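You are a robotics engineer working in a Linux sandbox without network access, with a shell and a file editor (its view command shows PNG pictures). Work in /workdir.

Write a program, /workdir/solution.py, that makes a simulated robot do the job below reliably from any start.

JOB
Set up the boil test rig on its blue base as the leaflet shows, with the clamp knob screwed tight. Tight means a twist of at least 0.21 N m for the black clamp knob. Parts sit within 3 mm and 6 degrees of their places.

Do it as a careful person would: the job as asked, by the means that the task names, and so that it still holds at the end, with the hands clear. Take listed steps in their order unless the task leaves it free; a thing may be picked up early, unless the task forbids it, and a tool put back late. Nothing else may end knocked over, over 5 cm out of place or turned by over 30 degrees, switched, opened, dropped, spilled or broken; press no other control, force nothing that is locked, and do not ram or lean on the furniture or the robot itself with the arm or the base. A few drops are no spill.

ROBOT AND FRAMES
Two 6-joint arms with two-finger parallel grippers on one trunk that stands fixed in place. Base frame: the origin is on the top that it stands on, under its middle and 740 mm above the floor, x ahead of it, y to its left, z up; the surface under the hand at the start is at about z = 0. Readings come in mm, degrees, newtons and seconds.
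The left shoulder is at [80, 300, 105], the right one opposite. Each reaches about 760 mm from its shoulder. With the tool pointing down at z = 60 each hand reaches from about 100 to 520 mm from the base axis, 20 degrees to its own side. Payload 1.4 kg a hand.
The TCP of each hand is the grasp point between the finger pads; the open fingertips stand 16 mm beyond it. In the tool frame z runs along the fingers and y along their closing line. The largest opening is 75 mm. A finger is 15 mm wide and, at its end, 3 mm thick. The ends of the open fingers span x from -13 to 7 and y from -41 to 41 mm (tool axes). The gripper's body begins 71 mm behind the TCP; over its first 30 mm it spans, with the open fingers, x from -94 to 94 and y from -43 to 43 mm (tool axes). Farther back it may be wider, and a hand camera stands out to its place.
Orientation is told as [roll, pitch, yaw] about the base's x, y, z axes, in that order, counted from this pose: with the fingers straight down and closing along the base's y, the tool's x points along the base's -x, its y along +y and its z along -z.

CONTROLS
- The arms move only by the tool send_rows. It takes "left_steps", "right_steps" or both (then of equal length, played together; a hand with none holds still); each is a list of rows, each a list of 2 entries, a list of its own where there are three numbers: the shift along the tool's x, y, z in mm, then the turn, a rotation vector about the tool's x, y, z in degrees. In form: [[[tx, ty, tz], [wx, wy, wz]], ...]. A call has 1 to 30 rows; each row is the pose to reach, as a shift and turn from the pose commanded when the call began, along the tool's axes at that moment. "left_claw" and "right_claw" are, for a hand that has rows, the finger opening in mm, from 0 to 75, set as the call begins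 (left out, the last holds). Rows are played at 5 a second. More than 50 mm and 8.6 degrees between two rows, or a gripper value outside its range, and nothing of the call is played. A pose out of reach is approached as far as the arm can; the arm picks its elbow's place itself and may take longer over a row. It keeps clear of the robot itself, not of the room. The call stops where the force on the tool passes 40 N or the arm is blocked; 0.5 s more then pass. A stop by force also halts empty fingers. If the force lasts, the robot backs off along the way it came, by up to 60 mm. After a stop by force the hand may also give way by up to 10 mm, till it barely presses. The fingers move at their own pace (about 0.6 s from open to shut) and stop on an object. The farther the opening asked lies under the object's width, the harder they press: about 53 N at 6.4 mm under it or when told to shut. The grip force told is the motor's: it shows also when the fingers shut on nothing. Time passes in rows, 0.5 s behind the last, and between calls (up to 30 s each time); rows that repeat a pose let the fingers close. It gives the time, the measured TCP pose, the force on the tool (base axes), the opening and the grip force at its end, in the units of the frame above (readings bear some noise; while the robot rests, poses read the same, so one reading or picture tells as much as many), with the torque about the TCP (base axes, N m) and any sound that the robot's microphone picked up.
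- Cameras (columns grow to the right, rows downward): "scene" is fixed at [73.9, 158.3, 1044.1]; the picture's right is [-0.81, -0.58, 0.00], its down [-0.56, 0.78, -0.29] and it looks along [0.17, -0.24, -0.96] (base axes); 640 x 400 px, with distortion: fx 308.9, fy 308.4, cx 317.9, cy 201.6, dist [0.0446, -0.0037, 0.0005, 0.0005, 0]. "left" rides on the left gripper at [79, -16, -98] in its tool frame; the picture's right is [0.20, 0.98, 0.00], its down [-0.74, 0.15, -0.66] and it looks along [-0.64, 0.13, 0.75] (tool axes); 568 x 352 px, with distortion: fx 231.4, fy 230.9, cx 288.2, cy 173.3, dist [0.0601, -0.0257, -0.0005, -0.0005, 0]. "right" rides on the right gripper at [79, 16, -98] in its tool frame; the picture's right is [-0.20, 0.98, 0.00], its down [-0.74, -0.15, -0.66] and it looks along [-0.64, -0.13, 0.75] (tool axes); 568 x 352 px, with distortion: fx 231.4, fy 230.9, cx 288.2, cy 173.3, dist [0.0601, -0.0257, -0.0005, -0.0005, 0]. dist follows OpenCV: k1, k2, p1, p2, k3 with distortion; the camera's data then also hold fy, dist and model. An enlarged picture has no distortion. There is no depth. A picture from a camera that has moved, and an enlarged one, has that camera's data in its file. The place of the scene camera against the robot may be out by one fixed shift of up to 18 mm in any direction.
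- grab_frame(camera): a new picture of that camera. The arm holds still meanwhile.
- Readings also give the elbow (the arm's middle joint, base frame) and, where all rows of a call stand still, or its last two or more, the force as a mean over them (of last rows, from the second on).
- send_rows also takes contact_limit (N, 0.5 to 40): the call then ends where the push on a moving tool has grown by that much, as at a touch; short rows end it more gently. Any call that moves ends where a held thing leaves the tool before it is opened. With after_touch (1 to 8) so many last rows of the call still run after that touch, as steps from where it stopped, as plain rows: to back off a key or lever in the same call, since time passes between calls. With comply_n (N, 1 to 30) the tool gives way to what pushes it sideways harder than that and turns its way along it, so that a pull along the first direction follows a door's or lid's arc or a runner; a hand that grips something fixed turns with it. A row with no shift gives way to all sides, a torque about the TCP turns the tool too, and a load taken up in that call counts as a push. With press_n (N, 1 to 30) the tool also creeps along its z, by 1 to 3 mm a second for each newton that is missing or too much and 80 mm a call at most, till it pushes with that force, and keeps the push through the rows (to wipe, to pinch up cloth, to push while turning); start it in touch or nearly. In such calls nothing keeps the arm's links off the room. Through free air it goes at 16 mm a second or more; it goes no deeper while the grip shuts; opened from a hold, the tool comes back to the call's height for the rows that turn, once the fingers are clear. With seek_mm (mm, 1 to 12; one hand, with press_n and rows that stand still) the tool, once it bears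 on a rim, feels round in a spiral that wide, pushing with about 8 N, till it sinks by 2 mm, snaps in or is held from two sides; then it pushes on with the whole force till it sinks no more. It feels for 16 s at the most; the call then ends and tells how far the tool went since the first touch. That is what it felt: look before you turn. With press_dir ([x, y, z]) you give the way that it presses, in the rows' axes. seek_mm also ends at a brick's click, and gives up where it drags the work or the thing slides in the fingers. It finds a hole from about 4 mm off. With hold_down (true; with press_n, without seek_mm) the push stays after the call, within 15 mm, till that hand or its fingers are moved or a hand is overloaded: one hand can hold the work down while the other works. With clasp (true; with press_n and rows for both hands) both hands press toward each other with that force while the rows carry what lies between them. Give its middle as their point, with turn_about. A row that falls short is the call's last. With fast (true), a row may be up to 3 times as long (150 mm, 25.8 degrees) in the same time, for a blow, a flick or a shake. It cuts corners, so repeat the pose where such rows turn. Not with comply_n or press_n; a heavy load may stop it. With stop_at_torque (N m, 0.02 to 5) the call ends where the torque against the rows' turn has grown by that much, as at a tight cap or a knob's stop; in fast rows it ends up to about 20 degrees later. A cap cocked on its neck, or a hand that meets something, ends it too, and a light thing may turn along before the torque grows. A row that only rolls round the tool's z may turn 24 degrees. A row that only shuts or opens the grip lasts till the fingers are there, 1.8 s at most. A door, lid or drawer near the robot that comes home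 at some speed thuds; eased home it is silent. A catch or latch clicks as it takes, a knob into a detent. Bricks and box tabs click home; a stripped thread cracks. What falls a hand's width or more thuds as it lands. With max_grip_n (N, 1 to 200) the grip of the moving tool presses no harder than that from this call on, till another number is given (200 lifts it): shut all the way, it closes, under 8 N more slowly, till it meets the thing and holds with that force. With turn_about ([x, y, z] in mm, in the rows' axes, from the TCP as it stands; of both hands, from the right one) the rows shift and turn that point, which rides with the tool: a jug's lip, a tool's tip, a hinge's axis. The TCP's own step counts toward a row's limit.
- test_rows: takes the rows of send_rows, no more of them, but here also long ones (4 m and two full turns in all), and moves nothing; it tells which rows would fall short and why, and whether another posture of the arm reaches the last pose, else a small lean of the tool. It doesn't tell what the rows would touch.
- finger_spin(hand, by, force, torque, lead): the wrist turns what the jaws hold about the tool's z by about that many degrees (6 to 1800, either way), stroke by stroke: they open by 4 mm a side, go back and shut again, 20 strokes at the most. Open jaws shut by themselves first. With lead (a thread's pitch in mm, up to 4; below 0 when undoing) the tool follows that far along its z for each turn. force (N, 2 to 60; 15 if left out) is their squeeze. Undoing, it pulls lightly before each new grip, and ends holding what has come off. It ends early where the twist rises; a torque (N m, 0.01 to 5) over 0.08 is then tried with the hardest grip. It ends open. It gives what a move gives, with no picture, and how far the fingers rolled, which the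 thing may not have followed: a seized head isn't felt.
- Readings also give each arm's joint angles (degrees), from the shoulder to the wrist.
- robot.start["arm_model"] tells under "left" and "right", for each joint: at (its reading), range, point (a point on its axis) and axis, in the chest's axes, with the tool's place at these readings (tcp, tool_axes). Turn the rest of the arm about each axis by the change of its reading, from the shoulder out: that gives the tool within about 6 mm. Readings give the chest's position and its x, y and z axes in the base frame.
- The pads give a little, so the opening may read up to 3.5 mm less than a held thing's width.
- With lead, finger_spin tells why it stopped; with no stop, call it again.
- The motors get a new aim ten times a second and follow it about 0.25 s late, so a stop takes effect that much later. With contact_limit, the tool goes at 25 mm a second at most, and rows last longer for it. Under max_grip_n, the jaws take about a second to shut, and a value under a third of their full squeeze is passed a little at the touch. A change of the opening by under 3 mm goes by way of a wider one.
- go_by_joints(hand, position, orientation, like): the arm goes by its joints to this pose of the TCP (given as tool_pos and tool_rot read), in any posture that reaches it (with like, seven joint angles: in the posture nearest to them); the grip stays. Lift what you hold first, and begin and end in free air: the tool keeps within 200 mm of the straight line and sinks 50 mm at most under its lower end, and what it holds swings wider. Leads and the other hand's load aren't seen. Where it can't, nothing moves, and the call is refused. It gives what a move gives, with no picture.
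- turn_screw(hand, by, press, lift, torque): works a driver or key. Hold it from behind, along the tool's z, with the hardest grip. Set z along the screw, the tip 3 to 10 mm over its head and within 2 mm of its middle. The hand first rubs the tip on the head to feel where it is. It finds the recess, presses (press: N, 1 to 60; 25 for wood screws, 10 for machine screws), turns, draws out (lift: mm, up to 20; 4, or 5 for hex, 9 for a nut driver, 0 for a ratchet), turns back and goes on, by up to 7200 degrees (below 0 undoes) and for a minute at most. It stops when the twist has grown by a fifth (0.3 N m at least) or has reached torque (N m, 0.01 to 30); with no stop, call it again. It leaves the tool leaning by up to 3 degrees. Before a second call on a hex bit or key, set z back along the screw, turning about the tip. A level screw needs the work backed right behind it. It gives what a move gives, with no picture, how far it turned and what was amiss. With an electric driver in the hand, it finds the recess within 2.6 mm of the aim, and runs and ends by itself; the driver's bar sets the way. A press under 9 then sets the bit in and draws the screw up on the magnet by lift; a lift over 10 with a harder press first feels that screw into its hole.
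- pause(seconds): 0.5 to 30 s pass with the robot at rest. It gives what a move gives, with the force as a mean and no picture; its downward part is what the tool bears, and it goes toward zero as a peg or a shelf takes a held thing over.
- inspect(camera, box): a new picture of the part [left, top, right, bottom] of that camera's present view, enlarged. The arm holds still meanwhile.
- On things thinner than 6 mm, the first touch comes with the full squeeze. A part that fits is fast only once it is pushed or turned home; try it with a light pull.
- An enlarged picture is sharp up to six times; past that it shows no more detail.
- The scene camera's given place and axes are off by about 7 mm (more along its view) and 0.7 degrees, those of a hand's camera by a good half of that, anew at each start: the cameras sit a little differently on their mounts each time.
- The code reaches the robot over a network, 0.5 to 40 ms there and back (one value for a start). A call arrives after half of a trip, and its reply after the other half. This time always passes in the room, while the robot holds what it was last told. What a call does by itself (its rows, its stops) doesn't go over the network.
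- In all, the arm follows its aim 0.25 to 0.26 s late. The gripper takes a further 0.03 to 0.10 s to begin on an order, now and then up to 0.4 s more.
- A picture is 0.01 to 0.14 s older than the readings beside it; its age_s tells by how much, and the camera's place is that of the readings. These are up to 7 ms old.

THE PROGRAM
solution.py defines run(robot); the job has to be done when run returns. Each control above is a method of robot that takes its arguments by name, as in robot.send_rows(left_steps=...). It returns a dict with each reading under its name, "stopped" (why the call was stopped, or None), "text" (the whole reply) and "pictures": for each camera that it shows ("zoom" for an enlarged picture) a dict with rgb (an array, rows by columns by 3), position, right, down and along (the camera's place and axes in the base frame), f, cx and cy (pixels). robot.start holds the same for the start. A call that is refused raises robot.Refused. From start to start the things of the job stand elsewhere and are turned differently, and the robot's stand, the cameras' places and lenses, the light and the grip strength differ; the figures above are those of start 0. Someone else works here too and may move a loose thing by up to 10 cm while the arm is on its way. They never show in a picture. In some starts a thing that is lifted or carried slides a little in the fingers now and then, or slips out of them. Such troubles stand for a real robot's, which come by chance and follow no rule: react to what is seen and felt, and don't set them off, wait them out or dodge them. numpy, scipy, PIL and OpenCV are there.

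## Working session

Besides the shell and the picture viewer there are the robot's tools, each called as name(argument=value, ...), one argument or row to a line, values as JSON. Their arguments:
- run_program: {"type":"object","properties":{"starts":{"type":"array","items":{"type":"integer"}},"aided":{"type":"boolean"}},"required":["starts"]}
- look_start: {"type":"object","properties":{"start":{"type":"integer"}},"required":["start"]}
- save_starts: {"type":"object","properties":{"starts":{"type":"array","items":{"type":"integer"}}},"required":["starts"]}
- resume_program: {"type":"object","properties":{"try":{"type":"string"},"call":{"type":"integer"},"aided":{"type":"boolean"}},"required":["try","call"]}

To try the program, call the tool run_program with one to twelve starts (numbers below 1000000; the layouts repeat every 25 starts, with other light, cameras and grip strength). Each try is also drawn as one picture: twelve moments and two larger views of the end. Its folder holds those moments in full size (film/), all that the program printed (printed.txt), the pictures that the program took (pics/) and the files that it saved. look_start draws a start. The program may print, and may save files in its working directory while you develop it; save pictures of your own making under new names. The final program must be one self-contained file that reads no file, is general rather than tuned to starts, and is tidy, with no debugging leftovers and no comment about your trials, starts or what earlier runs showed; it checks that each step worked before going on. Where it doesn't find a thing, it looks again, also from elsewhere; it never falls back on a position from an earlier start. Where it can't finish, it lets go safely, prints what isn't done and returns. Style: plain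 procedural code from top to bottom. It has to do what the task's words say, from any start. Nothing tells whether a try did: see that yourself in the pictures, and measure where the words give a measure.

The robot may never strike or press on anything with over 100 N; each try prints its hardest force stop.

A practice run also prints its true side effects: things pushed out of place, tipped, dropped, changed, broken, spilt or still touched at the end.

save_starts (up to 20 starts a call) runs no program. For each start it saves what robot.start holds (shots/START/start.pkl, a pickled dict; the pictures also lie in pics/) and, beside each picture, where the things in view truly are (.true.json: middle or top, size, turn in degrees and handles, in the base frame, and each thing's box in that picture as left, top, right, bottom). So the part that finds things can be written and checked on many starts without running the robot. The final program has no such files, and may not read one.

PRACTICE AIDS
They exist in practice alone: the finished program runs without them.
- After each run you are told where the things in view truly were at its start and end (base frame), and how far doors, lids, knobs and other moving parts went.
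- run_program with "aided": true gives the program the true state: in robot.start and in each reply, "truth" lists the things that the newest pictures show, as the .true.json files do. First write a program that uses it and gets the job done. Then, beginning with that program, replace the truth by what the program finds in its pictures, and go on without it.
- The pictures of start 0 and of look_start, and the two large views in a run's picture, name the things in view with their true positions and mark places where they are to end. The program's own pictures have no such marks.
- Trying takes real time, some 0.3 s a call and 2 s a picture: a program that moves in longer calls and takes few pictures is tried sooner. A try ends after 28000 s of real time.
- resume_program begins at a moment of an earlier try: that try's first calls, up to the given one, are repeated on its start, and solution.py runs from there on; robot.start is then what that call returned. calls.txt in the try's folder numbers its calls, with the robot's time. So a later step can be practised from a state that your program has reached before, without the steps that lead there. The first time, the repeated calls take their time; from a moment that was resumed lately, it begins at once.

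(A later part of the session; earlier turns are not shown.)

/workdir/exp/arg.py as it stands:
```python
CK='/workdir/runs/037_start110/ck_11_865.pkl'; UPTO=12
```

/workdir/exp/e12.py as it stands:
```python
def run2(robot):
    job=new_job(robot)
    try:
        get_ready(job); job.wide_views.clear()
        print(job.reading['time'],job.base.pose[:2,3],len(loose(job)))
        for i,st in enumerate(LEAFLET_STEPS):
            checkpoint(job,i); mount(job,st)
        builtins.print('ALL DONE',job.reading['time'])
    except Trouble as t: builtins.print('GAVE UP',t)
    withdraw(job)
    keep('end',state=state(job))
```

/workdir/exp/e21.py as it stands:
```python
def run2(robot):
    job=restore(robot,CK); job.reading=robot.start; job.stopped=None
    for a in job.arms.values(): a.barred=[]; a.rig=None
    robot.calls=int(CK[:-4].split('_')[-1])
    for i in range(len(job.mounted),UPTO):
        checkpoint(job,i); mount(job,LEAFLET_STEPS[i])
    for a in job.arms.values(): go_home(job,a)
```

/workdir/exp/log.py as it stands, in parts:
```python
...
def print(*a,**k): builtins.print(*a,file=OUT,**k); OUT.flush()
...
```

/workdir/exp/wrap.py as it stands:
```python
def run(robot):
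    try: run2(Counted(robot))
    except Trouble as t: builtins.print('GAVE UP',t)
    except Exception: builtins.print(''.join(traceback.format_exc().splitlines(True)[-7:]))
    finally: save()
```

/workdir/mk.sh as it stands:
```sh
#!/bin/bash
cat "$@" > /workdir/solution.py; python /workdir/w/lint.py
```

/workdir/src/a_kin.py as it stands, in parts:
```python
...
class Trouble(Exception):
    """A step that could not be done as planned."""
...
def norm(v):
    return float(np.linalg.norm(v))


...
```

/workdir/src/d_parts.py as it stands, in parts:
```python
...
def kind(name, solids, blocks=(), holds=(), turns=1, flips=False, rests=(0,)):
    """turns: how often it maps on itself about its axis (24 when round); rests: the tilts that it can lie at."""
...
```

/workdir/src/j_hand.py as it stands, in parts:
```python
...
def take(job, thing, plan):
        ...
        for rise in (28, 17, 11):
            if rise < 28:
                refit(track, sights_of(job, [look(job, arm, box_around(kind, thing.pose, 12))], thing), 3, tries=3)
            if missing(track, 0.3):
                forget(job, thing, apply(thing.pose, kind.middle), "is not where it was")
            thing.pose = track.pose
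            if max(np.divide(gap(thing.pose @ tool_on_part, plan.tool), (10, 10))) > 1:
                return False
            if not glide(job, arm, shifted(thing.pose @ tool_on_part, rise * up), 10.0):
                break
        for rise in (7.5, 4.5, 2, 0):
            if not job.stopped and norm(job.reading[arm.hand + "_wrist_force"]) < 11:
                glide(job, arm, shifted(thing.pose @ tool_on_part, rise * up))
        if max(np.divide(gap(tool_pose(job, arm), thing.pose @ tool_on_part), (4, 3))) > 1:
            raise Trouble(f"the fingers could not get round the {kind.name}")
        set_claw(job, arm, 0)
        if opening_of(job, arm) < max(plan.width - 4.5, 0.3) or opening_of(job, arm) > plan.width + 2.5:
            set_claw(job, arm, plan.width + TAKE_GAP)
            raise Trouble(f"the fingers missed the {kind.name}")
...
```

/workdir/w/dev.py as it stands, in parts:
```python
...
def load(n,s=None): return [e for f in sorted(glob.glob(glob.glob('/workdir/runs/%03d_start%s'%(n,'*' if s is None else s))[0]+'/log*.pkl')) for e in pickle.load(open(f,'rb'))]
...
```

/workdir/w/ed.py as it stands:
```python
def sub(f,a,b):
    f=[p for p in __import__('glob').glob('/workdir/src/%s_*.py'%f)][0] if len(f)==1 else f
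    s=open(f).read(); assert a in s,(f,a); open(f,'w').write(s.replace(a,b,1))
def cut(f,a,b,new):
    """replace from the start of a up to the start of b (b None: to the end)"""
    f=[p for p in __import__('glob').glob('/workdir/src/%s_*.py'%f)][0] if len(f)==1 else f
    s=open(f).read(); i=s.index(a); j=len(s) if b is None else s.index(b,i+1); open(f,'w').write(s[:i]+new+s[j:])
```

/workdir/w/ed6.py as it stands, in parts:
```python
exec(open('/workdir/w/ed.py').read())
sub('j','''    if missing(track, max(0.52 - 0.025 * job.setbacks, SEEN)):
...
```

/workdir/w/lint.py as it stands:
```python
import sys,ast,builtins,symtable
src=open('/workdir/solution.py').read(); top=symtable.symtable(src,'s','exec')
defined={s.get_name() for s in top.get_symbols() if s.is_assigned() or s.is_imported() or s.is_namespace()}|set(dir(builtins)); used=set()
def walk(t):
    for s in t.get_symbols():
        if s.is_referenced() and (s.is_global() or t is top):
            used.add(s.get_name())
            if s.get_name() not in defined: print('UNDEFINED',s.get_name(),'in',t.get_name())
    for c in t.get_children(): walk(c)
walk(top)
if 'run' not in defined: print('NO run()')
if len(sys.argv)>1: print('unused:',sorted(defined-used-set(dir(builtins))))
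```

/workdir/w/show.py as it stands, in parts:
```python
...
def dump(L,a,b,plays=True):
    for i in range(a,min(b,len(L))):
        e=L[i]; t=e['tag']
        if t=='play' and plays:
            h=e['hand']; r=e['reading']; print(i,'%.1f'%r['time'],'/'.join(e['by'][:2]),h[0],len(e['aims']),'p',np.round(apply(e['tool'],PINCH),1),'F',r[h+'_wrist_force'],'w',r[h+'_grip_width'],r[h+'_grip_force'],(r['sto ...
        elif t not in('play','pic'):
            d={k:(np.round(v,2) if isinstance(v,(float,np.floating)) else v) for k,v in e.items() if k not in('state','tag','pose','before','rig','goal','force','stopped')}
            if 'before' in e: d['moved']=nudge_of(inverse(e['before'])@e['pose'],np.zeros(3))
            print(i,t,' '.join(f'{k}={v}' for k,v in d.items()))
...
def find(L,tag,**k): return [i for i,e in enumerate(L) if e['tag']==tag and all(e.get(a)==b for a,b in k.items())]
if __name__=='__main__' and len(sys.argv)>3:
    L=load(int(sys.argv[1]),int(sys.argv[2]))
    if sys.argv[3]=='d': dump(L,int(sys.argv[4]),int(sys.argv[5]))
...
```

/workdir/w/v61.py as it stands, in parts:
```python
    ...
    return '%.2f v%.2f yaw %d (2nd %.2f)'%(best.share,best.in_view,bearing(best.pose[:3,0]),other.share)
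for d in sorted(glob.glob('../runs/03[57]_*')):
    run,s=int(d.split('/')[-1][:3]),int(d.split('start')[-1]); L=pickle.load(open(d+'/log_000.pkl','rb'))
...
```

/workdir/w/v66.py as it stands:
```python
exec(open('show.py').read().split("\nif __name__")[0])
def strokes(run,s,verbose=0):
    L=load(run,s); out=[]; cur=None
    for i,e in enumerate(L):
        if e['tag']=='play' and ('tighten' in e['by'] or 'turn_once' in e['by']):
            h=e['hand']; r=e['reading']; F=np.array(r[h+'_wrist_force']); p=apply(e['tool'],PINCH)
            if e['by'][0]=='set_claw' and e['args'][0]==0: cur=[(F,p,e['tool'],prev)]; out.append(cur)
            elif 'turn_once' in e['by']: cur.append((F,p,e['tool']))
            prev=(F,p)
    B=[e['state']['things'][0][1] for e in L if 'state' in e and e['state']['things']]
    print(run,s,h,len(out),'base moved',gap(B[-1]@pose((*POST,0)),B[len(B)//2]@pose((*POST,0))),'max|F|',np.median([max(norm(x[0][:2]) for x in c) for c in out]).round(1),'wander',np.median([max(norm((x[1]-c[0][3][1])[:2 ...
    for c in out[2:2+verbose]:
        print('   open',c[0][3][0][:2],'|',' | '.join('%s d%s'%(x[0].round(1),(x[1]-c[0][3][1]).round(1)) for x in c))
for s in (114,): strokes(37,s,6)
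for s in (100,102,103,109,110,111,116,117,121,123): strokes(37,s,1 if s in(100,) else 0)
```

```bash
cd /workdir/w; python - <<'EOF'
exec(open('/workdir/w/ed.py').read())
sub('j','''rise * up), 10.0):
                break
''','''rise * up), 10.0):
                raise Trouble(f"the hand could not get down to the {kind.name}")
''')
exec(open('show.py').read().split("\nif __name__")[0])
R=[]
for d in sorted(glob.glob('../runs/03[57]_*')):
    run,s=int(d.split('/')[-1][:3]),int(d.split('start')[-1]); L=load(run,s); kind=None
    for i,e in enumerate(L):
        if e['tag']=='grip': kind=e['kind']
        if e['tag']=='play' and e['by'][:3]==['follow','glide','take']: R.append((round(float(norm(e['reading'][e['hand']+'_wrist_force'])),1),s,kind,i))
R.sort(reverse=True); print(len(R),R[:24])
EOF
cd ..; ./mk.sh src/[a-j]_*.py exp/log.py exp/wrap.py exp/e21.py exp/arg.py
```

```text
2704 [(33.3, 51, 'pot ring', 571), (28.8, 51, 'pot ring', 570), (25.5, 51, 'pot ring', 553), (22.3, 121, 'spacer', 594), (20.1, 51, 'pot ring', 569), (19.0, 51, 'pot ring', 552), (14.9, 51, 'pot ring', 642), (14.6, 51, 'pot ring', 573), (13.9, 121, 'spacer', 593), (13.6, 51, 'pot ring', 551), (12.2, 51, 'pot ring', 568), (9.4, 121, 'spacer', 592), (8.9, 100, 'probe arm', 1029), (8.9, 75, 'pot ring', 654), (8.7, 123, 'probe arm', 915), (8.7, 75, 'probe arm', 1110), (7.4, 102, 'probe arm', 1021), (6.8, 73, 'simmer ring', 370), (6.5, 74, 'simmer ring', 335), (6.3, 102, 'wick', 282), (6.1, 51, 'pot ring', 550), (6.0, 123, 'draft screen', 1792), (5.8, 121, 'draft screen', 1792), (5.8, 102, 'pot ring', 605)]
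```

resume_program(
  try="037_start110",
  call=865,
)

```text
start 110: the program ran to its end; ended at 1532 s after 434 calls; force stops 0; side effects: none; picture: runs/038_start110/film.png
truly, at the start (base frame, mm): round heat tile middle [450.0, 138.0, 16.0], turned -44.0 degrees; brass test burner middle [180.0, 146.0, 16.0], turned -74.0 degrees; white wick roll middle [471.0, 236.0, 24.0], turned -115.0 degrees; copper simmer ring middle [350.0, 317.0, 15.0], turned 9.0 degrees; black spacer middle [460.0, -277.0, 39.0], turned -64.0 degrees; black spacer middle [422.0, -339.0, 12.0], turned -87.0 degrees; red pot ring middle [319.0, -139.0, 19.0], turned -90.0 degrees; small test pot middle [133.0, -50.0, 25.0], turned -141.0 degrees; cork lid middle [298.0, 459.0, 18.0], turned -36.0 degrees; orange probe bung middle [508.0, -158.0, 9.0], turned 51.0 degrees; green probe arm middle [178.0, -300.0, 10.0], turned -35.0 degrees; dial thermometer middle [397.0, -128.0, 30.0], turned 92.0 degrees; draft screen middle [425.0, 255.0, 54.0], turned -90.0 degrees; draft screen middle [425.0, 380.0, 54.0], turned -90.0 degrees; black clamp knob middle [74.0, -57.0, 11.0], turned -44.0 degrees; boil test rig board middle [344.0, 80.0, 25.0], turned -90.0 degrees
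truly, at the end (base frame, mm): round heat tile middle [309.0, 103.0, 30.0], turned -43.0 degrees; copper simmer ring middle [309.0, 102.0, 50.0], turned -81.0 degrees; black spacer middle [309.0, 12.0, 53.0], turned -90.0 degrees; black spacer middle [309.0, 12.0, 131.0], turned -90.0 degrees; red pot ring middle [308.0, 68.0, 92.0], turned -90.0 degrees; small test pot middle [308.0, 102.0, 111.0], turned -141.0 degrees; cork lid middle [309.0, 102.0, 138.0], turned -171.0 degrees; orange probe bung middle [309.0, 102.0, 147.0], turned 125.0 degrees; green probe arm middle [308.0, 55.0, 171.0], turned -91.0 degrees; draft screen middle [424.0, 255.0, 54.0], turned -90.0 degrees; draft screen middle [424.0, 380.0, 54.0], turned -90.0 degrees; black clamp knob middle [308.0, 12.0, 192.0], turned -14.0 degrees; blue rig base middle [314.0, 80.0, 102.0], turned -90.0 degrees; boil test rig board middle [344.0, 80.0, 25.0], turned -90.0 degrees
```

```bash
cd /workdir/w; cut -c1-150 ../runs/038_start110/out.txt; cat > v68.py <<'EOF'
exec(open('v66.py').read().split("\nfor s in (114")[0])
strokes(37,110); strokes(38,110)
L=load(38,110); S=find(L,'sway')
for i in S[3::9]: print(L[i]['sways'][1::2,:2].round(1).tolist())
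EOF
python v68.py
```

```text
960 s knob r 0.5    STOP 969.6 ['follow', 'glide', 'take'] None
  ! the hand could not get down to the knob
976 s knob l 0.9     left -0.8/0 2   seen 0.63 1.00 misfit 0.4 [ 0.6  0.7 -0.8  0.1  0.9]
1037 s strokes of 105 right cost 4.5
   wide trim 0.58 [-0.3  0.4  0.1  0.   0.   0.2]
   firm 105 [0.11 0.2  0.41 0.38 0.46 0.46 0.56] z 183.5
   wide trim 0.56 [-0.3  0.   0.4 -0.   0.   0. ]
   firm 16 [0.21 0.57 0.62] z 183.1
cpu 42
37 110 right 23 base moved (2.3469807988179485, 0.6444840161762014) max|F| 4.2 wander 3.5
38 110 right 24 base moved (0.1955270168166974, 0.10229127089451161) max|F| 3.3 wander 3.9
[[0.4, 0.2], [1.1, 0.5], [1.8, -0.0], [3.0, -1.1]]
[[0.4, -0.0], [1.6, 0.1], [3.1, -0.6], [4.7, -3.5]]
[[0.7, -0.3], [2.0, -0.4], [3.1, -1.6], [4.9, -4.6]]
```

```bash
cd /workdir; ./mk.sh src/[a-j]_*.py exp/log.py exp/wrap.py exp/e12.py; rm -rf w/src_bak7; cp -r src w/src_bak7; df -h /workdir | tail -1
```

```text
/dev/vda        252G  9.7G   72G  12% /
```

run_program(
  starts=[126,129,130,131,132,133,137,138,140,143,144,147],
)

```text
start 126: the program ran to its end; ended at 2074 s after 1684 calls; force stops 0; side effects: none; picture: runs/039_start126/film.png
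truly, at the start (base frame, mm): round heat tile middle [138.0, -171.0, 7.0], turned -147.0 degrees; brass test burner middle [187.0, -70.0, 18.0], turned 146.0 degrees; white wick roll middle [296.0, 297.0, 15.0], turned 36.0 degrees; copper simmer ring middle [188.0, 55.0, 13.0], turned 6.0 degrees; black spacer middle [163.0, -264.0, 30.0], turned 116.0 degrees; black spacer middle [381.0, -357.0, 39.0], turned -167.0 degrees; red pot ring middle [442.0, -460.0, 19.0], turned -142.0 degrees; small test pot middle [344.0, 192.0, 34.0], turned -143.0 degrees; cork lid middle [135.0, 213.0, 9.0], turned -13.0 degrees; orange probe bung middle [408.0, -296.0, 18.0], turned -87.0 degrees; green probe arm middle [275.0, -513.0, 14.0], turned 1.0 degrees; dial thermometer middle [450.0, -126.0, 30.0], turned -17.0 degrees; draft screen middle [423.0, 55.0, 54.0], turned -90.0 degrees; draft screen middle [423.0, 180.0, 54.0], turned -90.0 degrees; black clamp knob middle [101.0, -472.0, 11.0], turned -145.0 degrees; blue rig base middle [314.0, -120.0, 102.0], turned -90.0 degrees
truly, at the end (base frame, mm): round heat tile middle [309.0, -98.0, 30.0], turned -135.0 degrees; brass test burner middle [310.0, -98.0, 42.0], turned 117.0 degrees; white wick roll middle [309.0, -98.0, 49.0], turned 21.0 degrees; copper simmer ring middle [310.0, -98.0, 50.0], turned 125.0 degrees; black spacer middle [308.0, -188.0, 52.0], turned 90.0 degrees; black spacer middle [308.0, -188.0, 131.0], turned -90.0 degrees; red pot ring middle [308.0, -132.0, 92.0], turned -90.0 degrees; small test pot middle [309.0, -97.0, 111.0], turned -127.0 degrees; cork lid middle [308.0, -98.0, 138.0], turned -59.0 degrees; orange probe bung middle [308.0, -98.0, 147.0], turned -89.0 degrees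; green probe arm middle [308.0, -145.0, 171.0], turned -91.0 degrees; dial thermometer middle [309.0, -97.0, 141.0], turned -175.0 degrees; draft screen middle [310.0, -32.0, 68.0], turned 0.0 degrees; draft screen middle [369.0, -99.0, 68.0], turned -90.0 degrees; black clamp knob middle [308.0, -188.0, 192.0], turned 4.0 degrees; blue rig base middle [313.0, -120.0, 102.0], turned -90.0 degrees
ALL DONE 2066.8

start 129: the program ran to its end; ended at 1716 s after 1415 calls; force stops 0; side effects: none; picture: runs/039_start129/film.png
truly, at the start (base frame, mm): round heat tile middle [432.0, 125.0, 16.0], turned 25.0 degrees; brass test burner middle [99.0, 128.0, 11.0], turned 136.0 degrees; white wick roll middle [361.0, 453.0, 24.0], turned 100.0 degrees; black spacer middle [189.0, -357.0, 30.0], turned 140.0 degrees; red pot ring middle [396.0, -115.0, 19.0], turned -141.0 degrees; small test pot middle [178.0, 187.0, 31.0], turned -39.0 degrees; cork lid middle [234.0, 298.0, 18.0], turned -29.0 degrees; orange probe bung middle [276.0, -314.0, 9.0], turned -64.0 degrees; green probe arm middle [402.0, -336.0, 15.0], turned 128.0 degrees; dial thermometer middle [202.0, -275.0, 30.0], turned 131.0 degrees; draft screen middle [425.0, 255.0, 54.0], turned -90.0 degrees; draft screen middle [425.0, 380.0, 54.0], turned -90.0 degrees; black clamp knob middle [242.0, -122.0, 20.0], turned 42.0 degrees; boil test rig board middle [344.0, 80.0, 25.0], turned -90.0 degrees; blue rig base middle [314.0, 80.0, 102.0], turned -90.0 degrees; boil test rig leaflet middle [607.0, 78.0, 133.0], turned -90.0 degrees
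truly, at the end (base frame, mm): round heat tile middle [309.0, 101.0, 30.0], turned 25.0 degrees; brass test burner middle [309.0, 102.0, 42.0], turned 46.0 degrees; white wick roll middle [309.0, 102.0, 49.0], turned 116.0 degrees; copper simmer ring middle [308.0, 102.0, 50.0], turned 166.0 degrees; black spacer middle [309.0, 12.0, 52.0], turned 180.0 degrees; black spacer middle [309.0, 12.0, 131.0], turned 180.0 degrees; red pot ring middle [309.0, 68.0, 92.0], turned -90.0 degrees; small test pot middle [310.0, 101.0, 111.0], turned -83.0 degrees; cork lid middle [309.0, 102.0, 138.0], turned -165.0 degrees; orange probe bung middle [309.0, 102.0, 147.0], turned -35.0 degrees; green probe arm middle [309.0, 55.0, 171.0], turned -90.0 degrees; dial thermometer middle [310.0, 100.0, 141.0], turned 34.0 degrees; draft screen middle [309.0, 168.0, 68.0], turned 180.0 degrees; draft screen middle [371.0, 101.0, 68.0], turned 90.0 degrees; black clamp knob middle [309.0, 12.0, 192.0], turned -72.0 degrees; blue rig base middle [314.0, 80.0, 102.0], turned -90.0 degrees
ALL DONE 1706.1

start 130: the program ran to its end; ended at 1763 s after 1423 calls; force stops 0; side effects: none; picture: runs/039_start130/film.png
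truly, at the start (base frame, mm): round heat tile middle [350.0, 331.0, 16.0], turned 80.0 degrees; brass test burner middle [145.0, 291.0, 11.0], turned 88.0 degrees; white wick roll middle [294.0, 216.0, 24.0], turned -25.0 degrees; copper simmer ring middle [436.0, 90.0, 15.0], turned -110.0 degrees; black spacer middle [195.0, -199.0, 39.0], turned 1.0 degrees; black spacer middle [294.0, -132.0, 39.0], turned -131.0 degrees; red pot ring middle [110.0, 118.0, 10.0], turned -62.0 degrees; small test pot middle [265.0, 490.0, 25.0], turned 175.0 degrees; cork lid middle [510.0, 370.0, 14.0], turned -56.0 degrees; orange probe bung middle [73.0, -153.0, 9.0], turned 37.0 degrees; green probe arm middle [126.0, -45.0, 10.0], turned -42.0 degrees; dial thermometer middle [300.0, -318.0, 21.0], turned -21.0 degrees; draft screen middle [425.0, 255.0, 54.0], turned -90.0 degrees; draft screen middle [425.0, 380.0, 54.0], turned -90.0 degrees; black clamp knob middle [419.0, -311.0, 11.0], turned 154.0 degrees; boil test rig board middle [344.0, 80.0, 25.0], turned -90.0 degrees
truly, at the end (base frame, mm): round heat tile middle [309.0, 103.0, 30.0], turned 125.0 degrees; brass test burner middle [309.0, 104.0, 42.0], turned -94.0 degrees; white wick roll middle [309.0, 104.0, 49.0], turned 38.0 degrees; copper simmer ring middle [309.0, 104.0, 50.0], turned -110.0 degrees; black spacer middle [309.0, 12.0, 131.0], turned 0.0 degrees; black spacer middle [309.0, 12.0, 53.0], turned -180.0 degrees; red pot ring middle [309.0, 68.0, 92.0], turned -90.0 degrees; small test pot middle [309.0, 102.0, 111.0], turned 9.0 degrees; cork lid middle [309.0, 103.0, 138.0], turned -117.0 degrees; orange probe bung middle [309.0, 102.0, 147.0], turned 37.0 degrees; green probe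 arm middle [309.0, 56.0, 171.0], turned -90.0 degrees; dial thermometer middle [310.0, 103.0, 141.0], turned 170.0 degrees; draft screen middle [309.0, 170.0, 68.0], turned 180.0 degrees; draft screen middle [369.0, 102.0, 68.0], turned 90.0 degrees; black clamp knob middle [309.0, 12.0, 192.0], turned 166.0 degrees; blue rig base middle [314.0, 80.0, 102.0], turned -90.0 degrees
ALL DONE 1754.0

start 131: the program ran to its end; ended at 1863 s after 1499 calls; force stops 0; side effects: none; picture: runs/039_start131/film.png
truly, at the start (base frame, mm): round heat tile middle [56.0, 102.0, 7.0], turned 94.0 degrees; brass test burner middle [186.0, -201.0, 18.0], turned 145.0 degrees; white wick roll middle [120.0, -129.0, 15.0], turned 103.0 degrees; copper simmer ring middle [158.0, 29.0, 6.0], turned -146.0 degrees; black spacer middle [478.0, -230.0, 39.0], turned -91.0 degrees; black spacer middle [455.0, -340.0, 39.0], turned -21.0 degrees; red pot ring middle [341.0, -310.0, 19.0], turned 67.0 degrees; small test pot middle [253.0, 284.0, 30.0], turned 172.0 degrees; cork lid middle [141.0, 204.0, 9.0], turned 96.0 degrees; orange probe bung middle [200.0, -404.0, 18.0], turned 144.0 degrees; green probe arm middle [434.0, -536.0, 15.0], turned 66.0 degrees; dial thermometer middle [159.0, -463.0, 21.0], turned -77.0 degrees; draft screen middle [425.0, 55.0, 54.0], turned -90.0 degrees; draft screen middle [425.0, 180.0, 54.0], turned -90.0 degrees; black clamp knob middle [470.0, -386.0, 20.0], turned -9.0 degrees; blue rig base middle [314.0, -120.0, 102.0], turned -90.0 degrees
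truly, at the end (base frame, mm): round heat tile middle [310.0, -98.0, 30.0], turned 139.0 degrees; brass test burner middle [309.0, -98.0, 42.0], turned -63.0 degrees; white wick roll middle [310.0, -99.0, 49.0], turned -152.0 degrees; copper simmer ring middle [310.0, -98.0, 50.0], turned -102.0 degrees; black spacer middle [308.0, -188.0, 131.0], turned -90.0 degrees; black spacer middle [309.0, -188.0, 52.0], turned 0.0 degrees; red pot ring middle [308.0, -132.0, 92.0], turned -90.0 degrees; small test pot middle [308.0, -98.0, 111.0], turned 4.0 degrees; cork lid middle [308.0, -98.0, 138.0], turned 35.0 degrees; orange probe bung middle [309.0, -98.0, 147.0], turned -111.0 degrees; green probe arm middle [309.0, -144.0, 171.0], turned -91.0 degrees; dial thermometer middle [310.0, -97.0, 141.0], turned 173.0 degrees; draft screen middle [310.0, -32.0, 68.0], turned 0.0 degrees; draft screen middle [371.0, -99.0, 68.0], turned -90.0 degrees; black clamp knob middle [308.0, -188.0, 192.0], turned -41.0 degrees; blue rig base middle [314.0, -120.0, 102.0], turned -90.0 degrees
ALL DONE 1856.0

start 132: the program ran to its end; ended at 2016 s after 1699 calls; force stops 0; side effects: none; picture: runs/039_start132/film.png
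truly, at the start (base frame, mm): round heat tile middle [310.0, -79.0, 16.0], turned 45.0 degrees; brass test burner middle [149.0, 502.0, 11.0], turned 92.0 degrees; white wick roll middle [418.0, 137.0, 24.0], turned 25.0 degrees; copper simmer ring middle [309.0, 405.0, 15.0], turned 63.0 degrees; black spacer middle [195.0, -24.0, 39.0], turned -107.0 degrees; black spacer middle [363.0, -373.0, 30.0], turned 128.0 degrees; red pot ring middle [42.0, -135.0, 10.0], turned 119.0 degrees; small test pot middle [350.0, 283.0, 34.0], turned -54.0 degrees; cork lid middle [205.0, 271.0, 18.0], turned 139.0 degrees; orange probe bung middle [379.0, -255.0, 18.0], turned 179.0 degrees; green probe arm middle [434.0, -137.0, 19.0], turned -84.0 degrees; dial thermometer middle [470.0, -258.0, 30.0], turned -177.0 degrees; draft screen middle [425.0, 255.0, 54.0], turned -90.0 degrees; draft screen middle [425.0, 380.0, 54.0], turned -90.0 degrees; black clamp knob middle [301.0, -268.0, 20.0], turned -115.0 degrees; boil test rig board middle [344.0, 80.0, 25.0], turned -90.0 degrees
truly, at the end (base frame, mm): round heat tile middle [309.0, 102.0, 30.0], turned 63.0 degrees; brass test burner middle [308.0, 102.0, 42.0], turned -98.0 degrees; white wick roll middle [308.0, 102.0, 49.0], turned -66.0 degrees; copper simmer ring middle [309.0, 102.0, 50.0], turned -132.0 degrees; black spacer middle [309.0, 12.0, 131.0], turned -90.0 degrees; black spacer middle [309.0, 12.0, 52.0], turned 180.0 degrees; red pot ring middle [308.0, 68.0, 92.0], turned -90.0 degrees; small test pot middle [308.0, 102.0, 111.0], turned -129.0 degrees; cork lid middle [307.0, 103.0, 138.0], turned 155.0 degrees; orange probe bung middle [307.0, 102.0, 147.0], turned -152.0 degrees;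 green probe arm middle [308.0, 56.0, 171.0], turned -90.0 degrees; dial thermometer middle [309.0, 103.0, 141.0], turned 146.0 degrees; draft screen middle [308.0, 169.0, 68.0], turned 180.0 degrees; draft screen middle [369.0, 102.0, 68.0], turned 90.0 degrees; black clamp knob middle [308.0, 12.0, 192.0], turned -97.0 degrees; blue rig base middle [314.0, 80.0, 102.0], turned -90.0 degrees
ALL DONE 2006.8

start 133: the program ran to its end; ended at 1908 s after 1597 calls; force stops 0; side effects: none; picture: runs/039_start133/film.png
truly, at the start (base frame, mm): round heat tile middle [285.0, 307.0, 16.0], turned 82.0 degrees; brass test burner middle [145.0, 211.0, 11.0], turned -46.0 degrees; white wick roll middle [257.0, 532.0, 15.0], turned 115.0 degrees; copper simmer ring middle [374.0, 264.0, 15.0], turned 74.0 degrees; black spacer middle [137.0, 94.0, 30.0], turned -139.0 degrees; black spacer middle [410.0, 4.0, 39.0], turned 123.0 degrees; red pot ring middle [212.0, -134.0, 19.0], turned 40.0 degrees; small test pot middle [446.0, 71.0, 34.0], turned 176.0 degrees; orange probe bung middle [360.0, -251.0, 18.0], turned -32.0 degrees; green probe arm middle [405.0, -102.0, 19.0], turned 117.0 degrees; dial thermometer middle [496.0, -298.0, 30.0], turned -147.0 degrees; draft screen middle [425.0, 255.0, 54.0], turned -90.0 degrees; draft screen middle [425.0, 380.0, 54.0], turned -90.0 degrees; black clamp knob middle [303.0, -336.0, 11.0], turned 172.0 degrees; boil test rig board middle [344.0, 80.0, 25.0], turned -90.0 degrees; blue rig base middle [314.0, 80.0, 102.0], turned -90.0 degrees
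truly, at the end (base frame, mm): round heat tile middle [309.0, 102.0, 30.0], turned 83.0 degrees; brass test burner middle [308.0, 102.0, 42.0], turned 1.0 degrees; white wick roll middle [309.0, 102.0, 49.0], turned -35.0 degrees; copper simmer ring middle [308.0, 102.0, 50.0], turned -45.0 degrees; black spacer middle [309.0, 12.0, 52.0], turned 179.0 degrees; black spacer middle [309.0, 12.0, 131.0], turned -90.0 degrees; red pot ring middle [309.0, 68.0, 92.0], turned -90.0 degrees; small test pot middle [309.0, 102.0, 111.0], turned 164.0 degrees; cork lid middle [310.0, 103.0, 138.0], turned -130.0 degrees; orange probe bung middle [310.0, 102.0, 147.0], turned 71.0 degrees; green probe arm middle [309.0, 56.0, 171.0], turned -90.0 degrees; dial thermometer middle [310.0, 103.0, 141.0], turned 139.0 degrees; draft screen middle [309.0, 170.0, 68.0], turned 180.0 degrees; draft screen middle [369.0, 102.0, 68.0], turned 90.0 degrees; black clamp knob middle [308.0, 12.0, 192.0], turned 138.0 degrees; blue rig base middle [314.0, 80.0, 102.0], turned -90.0 degrees
ALL DONE 1900.6

start 137: the program ran to its end; ended at 2022 s after 1677 calls; force stops 0; side effects: none; picture: runs/039_start137/film.png
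truly, at the start (base frame, mm): round heat tile middle [135.0, 67.0, 7.0], turned -178.0 degrees; brass test burner middle [366.0, 24.0, 20.0], turned 124.0 degrees; white wick roll middle [125.0, -80.0, 15.0], turned 71.0 degrees; copper simmer ring middle [196.0, -190.0, 15.0], turned 94.0 degrees; black spacer middle [417.0, -181.0, 39.0], turned 99.0 degrees; black spacer middle [203.0, -16.0, 39.0], turned -6.0 degrees; red pot ring middle [428.0, -490.0, 19.0], turned -177.0 degrees; small test pot middle [242.0, 285.0, 30.0], turned -179.0 degrees; cork lid middle [273.0, 90.0, 18.0], turned -151.0 degrees; orange probe bung middle [553.0, -441.0, 9.0], turned -109.0 degrees; green probe arm middle [387.0, -269.0, 19.0], turned 158.0 degrees; dial thermometer middle [140.0, -429.0, 12.0], turned 126.0 degrees; draft screen middle [425.0, 55.0, 54.0], turned -90.0 degrees; draft screen middle [425.0, 180.0, 54.0], turned -90.0 degrees; black clamp knob middle [412.0, -585.0, 11.0], turned 150.0 degrees; teal pack towel middle [165.0, -862.0, 21.0]
truly, at the end (base frame, mm): round heat tile middle [309.0, -98.0, 30.0], turned -28.0 degrees; brass test burner middle [309.0, -98.0, 42.0], turned 124.0 degrees; white wick roll middle [310.0, -97.0, 49.0], turned 146.0 degrees; copper simmer ring middle [309.0, -97.0, 50.0], turned 111.0 degrees; black spacer middle [308.0, -188.0, 52.0], turned 0.0 degrees; black spacer middle [309.0, -188.0, 131.0], turned 0.0 degrees; red pot ring middle [309.0, -132.0, 92.0], turned -90.0 degrees; small test pot middle [309.0, -98.0, 111.0], turned 33.0 degrees; cork lid middle [308.0, -97.0, 138.0], turned -149.0 degrees; orange probe bung middle [308.0, -97.0, 147.0], turned -96.0 degrees; green probe arm middle [309.0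, -144.0, 171.0], turned -91.0 degrees; dial thermometer middle [310.0, -98.0, 141.0], turned 174.0 degrees; draft screen middle [310.0, -33.0, 68.0], turned 0.0 degrees; draft screen middle [370.0, -99.0, 68.0], turned -90.0 degrees; black clamp knob middle [308.0, -188.0, 192.0], turned 166.0 degrees; blue rig base middle [314.0, -120.0, 102.0], turned -90.0 degrees
ALL DONE 2015.4

start 138: the program ran to its end; ended at 1962 s after 1616 calls; force stops 0; side effects: none; picture: runs/039_start138/film.png
truly, at the start (base frame, mm): round heat tile middle [435.0, -70.0, 16.0], turned -58.0 degrees; brass test burner middle [122.0, 80.0, 11.0], turned 103.0 degrees; white wick roll middle [485.0, 225.0, 24.0], turned -75.0 degrees; copper simmer ring middle [184.0, 200.0, 12.0], turned 176.0 degrees; black spacer middle [358.0, -484.0, 39.0], turned 8.0 degrees; black spacer middle [216.0, -123.0, 39.0], turned -28.0 degrees; red pot ring middle [319.0, -339.0, 19.0], turned -90.0 degrees; small test pot middle [482.0, 153.0, 34.0], turned -115.0 degrees; cork lid middle [317.0, 146.0, 18.0], turned -138.0 degrees; orange probe bung middle [176.0, -566.0, 9.0], turned -106.0 degrees; green probe arm middle [448.0, -423.0, 19.0], turned -75.0 degrees; dial thermometer middle [224.0, -425.0, 30.0], turned -40.0 degrees; draft screen middle [425.0, 55.0, 54.0], turned -90.0 degrees; draft screen middle [425.0, 180.0, 54.0], turned -90.0 degrees; blue rig base middle [314.0, -120.0, 102.0], turned -90.0 degrees; boil test rig board middle [344.0, -120.0, 25.0], turned -90.0 degrees
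truly, at the end (base frame, mm): round heat tile middle [308.0, -98.0, 30.0], turned -59.0 degrees; brass test burner middle [309.0, -98.0, 42.0], turned 87.0 degrees; white wick roll middle [309.0, -99.0, 49.0], turned -3.0 degrees; copper simmer ring middle [310.0, -98.0, 50.0], turned 101.0 degrees; black spacer middle [306.0, -189.0, 131.0], turned -1.0 degrees; black spacer middle [306.0, -189.0, 52.0], turned -91.0 degrees; red pot ring middle [307.0, -133.0, 92.0], turned -91.0 degrees; small test pot middle [307.0, -98.0, 111.0], turned -144.0 degrees; cork lid middle [307.0, -99.0, 138.0], turned -108.0 degrees; orange probe bung middle [307.0, -99.0, 147.0], turned -33.0 degrees; green probe arm middle [307.0, -145.0, 171.0], turned -92.0 degrees; dial thermometer middle [308.0, -99.0, 141.0], turned 111.0 degrees; draft screen middle [309.0, -34.0, 68.0], turned -1.0 degrees; draft screen middle [371.0, -100.0, 68.0], turned -91.0 degrees; black clamp knob middle [306.0, -189.0, 192.0], turned 141.0 degrees; blue rig base middle [313.0, -121.0, 102.0], turned -91.0 degrees
ALL DONE 1954.4

start 140: the program ran to its end; ended at 1979 s after 1585 calls; force stops 0; side effects: none; picture: runs/039_start140/film.png
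truly, at the start (base frame, mm): round heat tile middle [142.0, 45.0, 7.0], turned -94.0 degrees; brass test burner middle [220.0, 140.0, 20.0], turned 76.0 degrees; white wick roll middle [139.0, -52.0, 15.0], turned -4.0 degrees; copper simmer ring middle [133.0, 137.0, 6.0], turned -135.0 degrees; black spacer middle [164.0, -561.0, 30.0], turned -22.0 degrees; black spacer middle [135.0, -138.0, 30.0], turned -170.0 degrees; red pot ring middle [309.0, -561.0, 15.0], turned 90.0 degrees; small test pot middle [456.0, -46.0, 34.0], turned -89.0 degrees; cork lid middle [293.0, 278.0, 14.0], turned -60.0 degrees; orange probe bung middle [351.0, -347.0, 18.0], turned 112.0 degrees; green probe arm middle [436.0, -195.0, 19.0], turned 59.0 degrees; dial thermometer middle [238.0, -484.0, 30.0], turned -164.0 degrees; draft screen middle [425.0, 55.0, 54.0], turned -90.0 degrees; draft screen middle [425.0, 180.0, 54.0], turned -90.0 degrees; black clamp knob middle [488.0, -511.0, 11.0], turned -62.0 degrees; blue rig base middle [314.0, -120.0, 102.0], turned -90.0 degrees
truly, at the end (base frame, mm): round heat tile middle [309.0, -98.0, 30.0], turned -95.0 degrees; brass test burner middle [309.0, -98.0, 42.0], turned 74.0 degrees; white wick roll middle [309.0, -99.0, 49.0], turned -96.0 degrees; copper simmer ring middle [309.0, -98.0, 50.0], turned 164.0 degrees; black spacer middle [308.0, -189.0, 131.0], turned 89.0 degrees; black spacer middle [308.0, -189.0, 52.0], turned 179.0 degrees; red pot ring middle [309.0, -133.0, 92.0], turned -91.0 degrees; small test pot middle [310.0, -99.0, 111.0], turned 6.0 degrees; cork lid middle [310.0, -98.0, 138.0], turned 135.0 degrees; orange probe bung middle [310.0, -99.0, 147.0], turned 143.0 degrees; green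 probe arm middle [308.0, -145.0, 171.0], turned -91.0 degrees; dial thermometer middle [309.0, -100.0, 141.0], turned 27.0 degrees; draft screen middle [310.0, -35.0, 68.0], turned -1.0 degrees; draft screen middle [369.0, -99.0, 68.0], turned -91.0 degrees; black clamp knob middle [308.0, -188.0, 192.0], turned -3.0 degrees; blue rig base middle [314.0, -121.0, 102.0], turned -91.0 degrees
ALL DONE 1972.3

start 143: the program ran to its end; ended at 1827 s after 1540 calls; force stops 0; side effects: none; picture: runs/039_start143/film.png
truly, at the start (base frame, mm): round heat tile middle [137.0, 65.0, 7.0], turned -41.0 degrees; brass test burner middle [200.0, 373.0, 16.0], turned 177.0 degrees; white wick roll middle [201.0, 321.0, 24.0], turned 173.0 degrees; black spacer middle [114.0, -118.0, 30.0], turned 38.0 degrees; black spacer middle [449.0, -136.0, 39.0], turned -12.0 degrees; red pot ring middle [280.0, -393.0, 19.0], turned 26.0 degrees; small test pot middle [256.0, 233.0, 34.0], turned -98.0 degrees; cork lid middle [152.0, 223.0, 9.0], turned 119.0 degrees; orange probe bung middle [400.0, -267.0, 18.0], turned 22.0 degrees; green probe arm middle [545.0, -363.0, 10.0], turned 108.0 degrees; dial thermometer middle [412.0, -381.0, 21.0], turned 29.0 degrees; draft screen middle [425.0, 155.0, 54.0], turned -90.0 degrees; draft screen middle [425.0, 280.0, 54.0], turned -90.0 degrees; black clamp knob middle [463.0, -284.0, 20.0], turned -127.0 degrees; blue rig base middle [314.0, -20.0, 102.0], turned -90.0 degrees; boil test rig board middle [344.0, -20.0, 25.0], turned -90.0 degrees
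truly, at the end (base frame, mm): round heat tile middle [309.0, 2.0, 30.0], turned -39.0 degrees; brass test burner middle [309.0, 2.0, 42.0], turned 117.0 degrees; white wick roll middle [309.0, 1.0, 49.0], turned 158.0 degrees; copper simmer ring middle [309.0, 2.0, 50.0], turned -101.0 degrees; black spacer middle [309.0, -88.0, 131.0], turned 90.0 degrees; black spacer middle [309.0, -88.0, 52.0], turned 0.0 degrees; red pot ring middle [309.0, -32.0, 92.0], turned -90.0 degrees; small test pot middle [310.0, 3.0, 111.0], turned 155.0 degrees; cork lid middle [310.0, 3.0, 138.0], turned 63.0 degrees; orange probe bung middle [310.0, 2.0, 147.0], turned 113.0 degrees; green probe arm middle [309.0, -45.0, 171.0], turned -91.0 degrees; dial thermometer middle [310.0, 2.0, 141.0], turned 97.0 degrees; draft screen middle [370.0, 2.0, 68.0], turned -90.0 degrees; draft screen middle [309.0, 68.0, 68.0], turned 180.0 degrees; black clamp knob middle [309.0, -88.0, 192.0], turned -72.0 degrees; blue rig base middle [314.0, -20.0, 102.0], turned -90.0 degrees
ALL DONE 1818.2

start 144: the program ran to its end; ended at 1877 s after 1523 calls; force stops 0; side effects: none; picture: runs/039_start144/film.png
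truly, at the start (base frame, mm): round heat tile middle [71.0, 119.0, 7.0], turned 115.0 degrees; white wick roll middle [471.0, 378.0, 24.0], turned -76.0 degrees; copper simmer ring middle [436.0, 123.0, 15.0], turned -77.0 degrees; black spacer middle [210.0, 166.0, 39.0], turned -148.0 degrees; black spacer middle [138.0, -193.0, 30.0], turned -31.0 degrees; red pot ring middle [318.0, -86.0, 19.0], turned 8.0 degrees; small test pot middle [361.0, 454.0, 34.0], turned -93.0 degrees; cork lid middle [262.0, 439.0, 18.0], turned 126.0 degrees; orange probe bung middle [236.0, -158.0, 18.0], turned -13.0 degrees; green probe arm middle [310.0, -291.0, 19.0], turned 84.0 degrees; dial thermometer middle [427.0, -283.0, 30.0], turned -90.0 degrees; draft screen middle [425.0, 255.0, 54.0], turned -90.0 degrees; draft screen middle [425.0, 380.0, 54.0], turned -90.0 degrees; black clamp knob middle [181.0, -57.0, 11.0], turned -146.0 degrees; boil test rig leaflet middle [613.0, 30.0, 133.0], turned -90.0 degrees; blue bandana middle [470.0, -668.0, 25.0]
truly, at the end (base frame, mm): round heat tile middle [309.0, 102.0, 30.0], turned 124.0 degrees; brass test burner middle [309.0, 102.0, 42.0], turned -152.0 degrees; white wick roll middle [310.0, 102.0, 49.0], turned -180.0 degrees; copper simmer ring middle [310.0, 103.0, 50.0], turned -107.0 degrees; black spacer middle [309.0, 12.0, 131.0], turned -90.0 degrees; black spacer middle [309.0, 12.0, 53.0], turned 1.0 degrees; red pot ring middle [309.0, 68.0, 92.0], turned -90.0 degrees; small test pot middle [309.0, 103.0, 111.0], turned 131.0 degrees; cork lid middle [308.0, 102.0, 138.0], turned 22.0 degrees; orange probe bung middle [309.0, 102.0, 147.0], turned 16.0 degrees; green probe arm middle [309.0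, 55.0, 171.0], turned -91.0 degrees; dial thermometer middle [310.0, 102.0, 141.0], turned 161.0 degrees; draft screen middle [309.0, 168.0, 68.0], turned 180.0 degrees; draft screen middle [369.0, 101.0, 68.0], turned 90.0 degrees; black clamp knob middle [309.0, 12.0, 192.0], turned 83.0 degrees; blue rig base middle [314.0, 80.0, 102.0], turned -90.0 degrees
ALL DONE 1867.0

start 147: the program ran to its end; ended at 1938 s after 1590 calls; force stops 0; side effects: none; picture: runs/039_start147/film.png
truly, at the start (base frame, mm): round heat tile middle [229.0, 373.0, 16.0], turned 115.0 degrees; brass test burner middle [178.0, 86.0, 16.0], turned 71.0 degrees; copper simmer ring middle [428.0, 182.0, 15.0], turned -134.0 degrees; black spacer middle [298.0, -103.0, 39.0], turned 154.0 degrees; black spacer middle [448.0, 50.0, 39.0], turned -34.0 degrees; red pot ring middle [401.0, -327.0, 10.0], turned -22.0 degrees; small test pot middle [571.0, 435.0, 25.0], turned -125.0 degrees; cork lid middle [325.0, 433.0, 18.0], turned 11.0 degrees; orange probe bung middle [198.0, -222.0, 18.0], turned 114.0 degrees; green probe arm middle [163.0, -59.0, 16.0], turned 142.0 degrees; dial thermometer middle [470.0, -202.0, 30.0], turned -5.0 degrees; draft screen middle [426.0, 306.0, 54.0], turned -90.0 degrees; draft screen middle [425.0, 430.0, 54.0], turned -90.0 degrees; black clamp knob middle [332.0, -58.0, 20.0], turned -91.0 degrees; blue bandana middle [470.0, -618.0, 25.0]; blue rig base middle [314.0, 130.0, 102.0], turned -90.0 degrees
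truly, at the end (base frame, mm): round heat tile middle [309.0, 152.0, 30.0], turned -96.0 degrees; copper simmer ring middle [308.0, 150.0, 50.0], turned 46.0 degrees; black spacer middle [309.0, 62.0, 131.0], turned 180.0 degrees; black spacer middle [309.0, 62.0, 52.0], turned 0.0 degrees; red pot ring middle [309.0, 118.0, 92.0], turned -90.0 degrees; small test pot middle [309.0, 151.0, 111.0], turned 130.0 degrees; cork lid middle [309.0, 151.0, 138.0], turned -50.0 degrees; orange probe bung middle [309.0, 151.0, 147.0], turned 112.0 degrees; green probe arm middle [309.0, 105.0, 171.0], turned -90.0 degrees; dial thermometer middle [310.0, 152.0, 141.0], turned 178.0 degrees; draft screen middle [310.0, 216.0, 68.0], turned 180.0 degrees; draft screen middle [369.0, 151.0, 68.0], turned 90.0 degrees; black clamp knob middle [309.0, 62.0, 192.0], turned -78.0 degrees; blue rig base middle [314.0, 130.0, 102.0], turned -90.0 degrees; boil test rig board middle [344.0, 130.0, 25.0], turned -90.0 degrees; teal pack towel middle [165.0, -612.0, 21.0]
ALL DONE 1930.5
```

```bash
cd /workdir; ls; cat mk.sh; wc -l src/*.py; for d in runs/039_*; do echo "== $d"; grep -h '!\|STOP' $d/out.txt | cut -c1-200; done
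```

```text
exp
mk.sh
pics
runs
shots
solution.py
src
start0
w
#!/bin/bash
cat "$@" > /workdir/solution.py; python /workdir/w/lint.py
   186 src/a_kin.py
    96 src/b_mesh.py
   172 src/c_fit.py
   152 src/d_parts.py
   168 src/e_space.py
   197 src/f_motion.py
   280 src/g_view.py
   225 src/h_survey.py
   182 src/i_plan.py
   633 src/j_hand.py
    13 src/z_run.py
  2304 total
== runs/039_start126
  ! the knob did not come tight
== runs/039_start129
== runs/039_start130
== runs/039_start131
== runs/039_start132
214 s heat tile r 2.6    ! the fingers could not get round the heat tile
301 s burner l 1.6    STOP 327.4 ['travel', 'seat', 'deliver'] stopped in row 9 (left hand): the held thing left the tool; the commanded pose is now the measured one
  ! the burner slipped out of the fingers
1151 s knob r 2.1    ! lies otherwise
   held up at 18.9   held up at 4.4   held up at 5.9  ! the draft screen stopped 6 mm short of its seat
== runs/039_start133
657 s spacer r 0.8    ! the spacer has slid in the fingers
989 s probe arm r 4.2    STOP 1017.9 ['travel', 'seat', 'deliver'] stopped in row 28 (right hand): the held thing left the tool; the commanded pose is now the measured one
  ! the probe arm slipped out of the fingers
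== runs/039_start137
458 s spacer r 5.2     held up at 144.0  ! the spacer stopped 144 mm short of its seat
  ! the spacer has slid in the fingers
  ! the knob did not come tight
== runs/039_start138
  ! the knob did not come tight
== runs/039_start140
202 s heat tile l 2.6     left -0.4/0 2  STOP 254.3 ['follow', 'glide', 'lift'] stopped in row 3 (left hand): the held thing left the tool; the commanded pose is now the measured one
1121 s knob r 3.3    ! lies otherwise
== runs/039_start143
  ! the bung sits askew
== runs/039_start144
193 s heat tile r 2.6    STOP 231.8 ['travel', 'seat', 'deliver'] stopped in row 10 (right hand): the held thing left the tool; the commanded pose is now the measured one
  ! the heat tile slipped out of the fingers
406 s wick l 5.8    ! the wick is not where it was
== runs/039_start147
909 s bung r 4.5    ! the bung is not where it was
1788 s draft screen l 2.9     held up at 21.8  ! the draft screen has slid in the fingers
```

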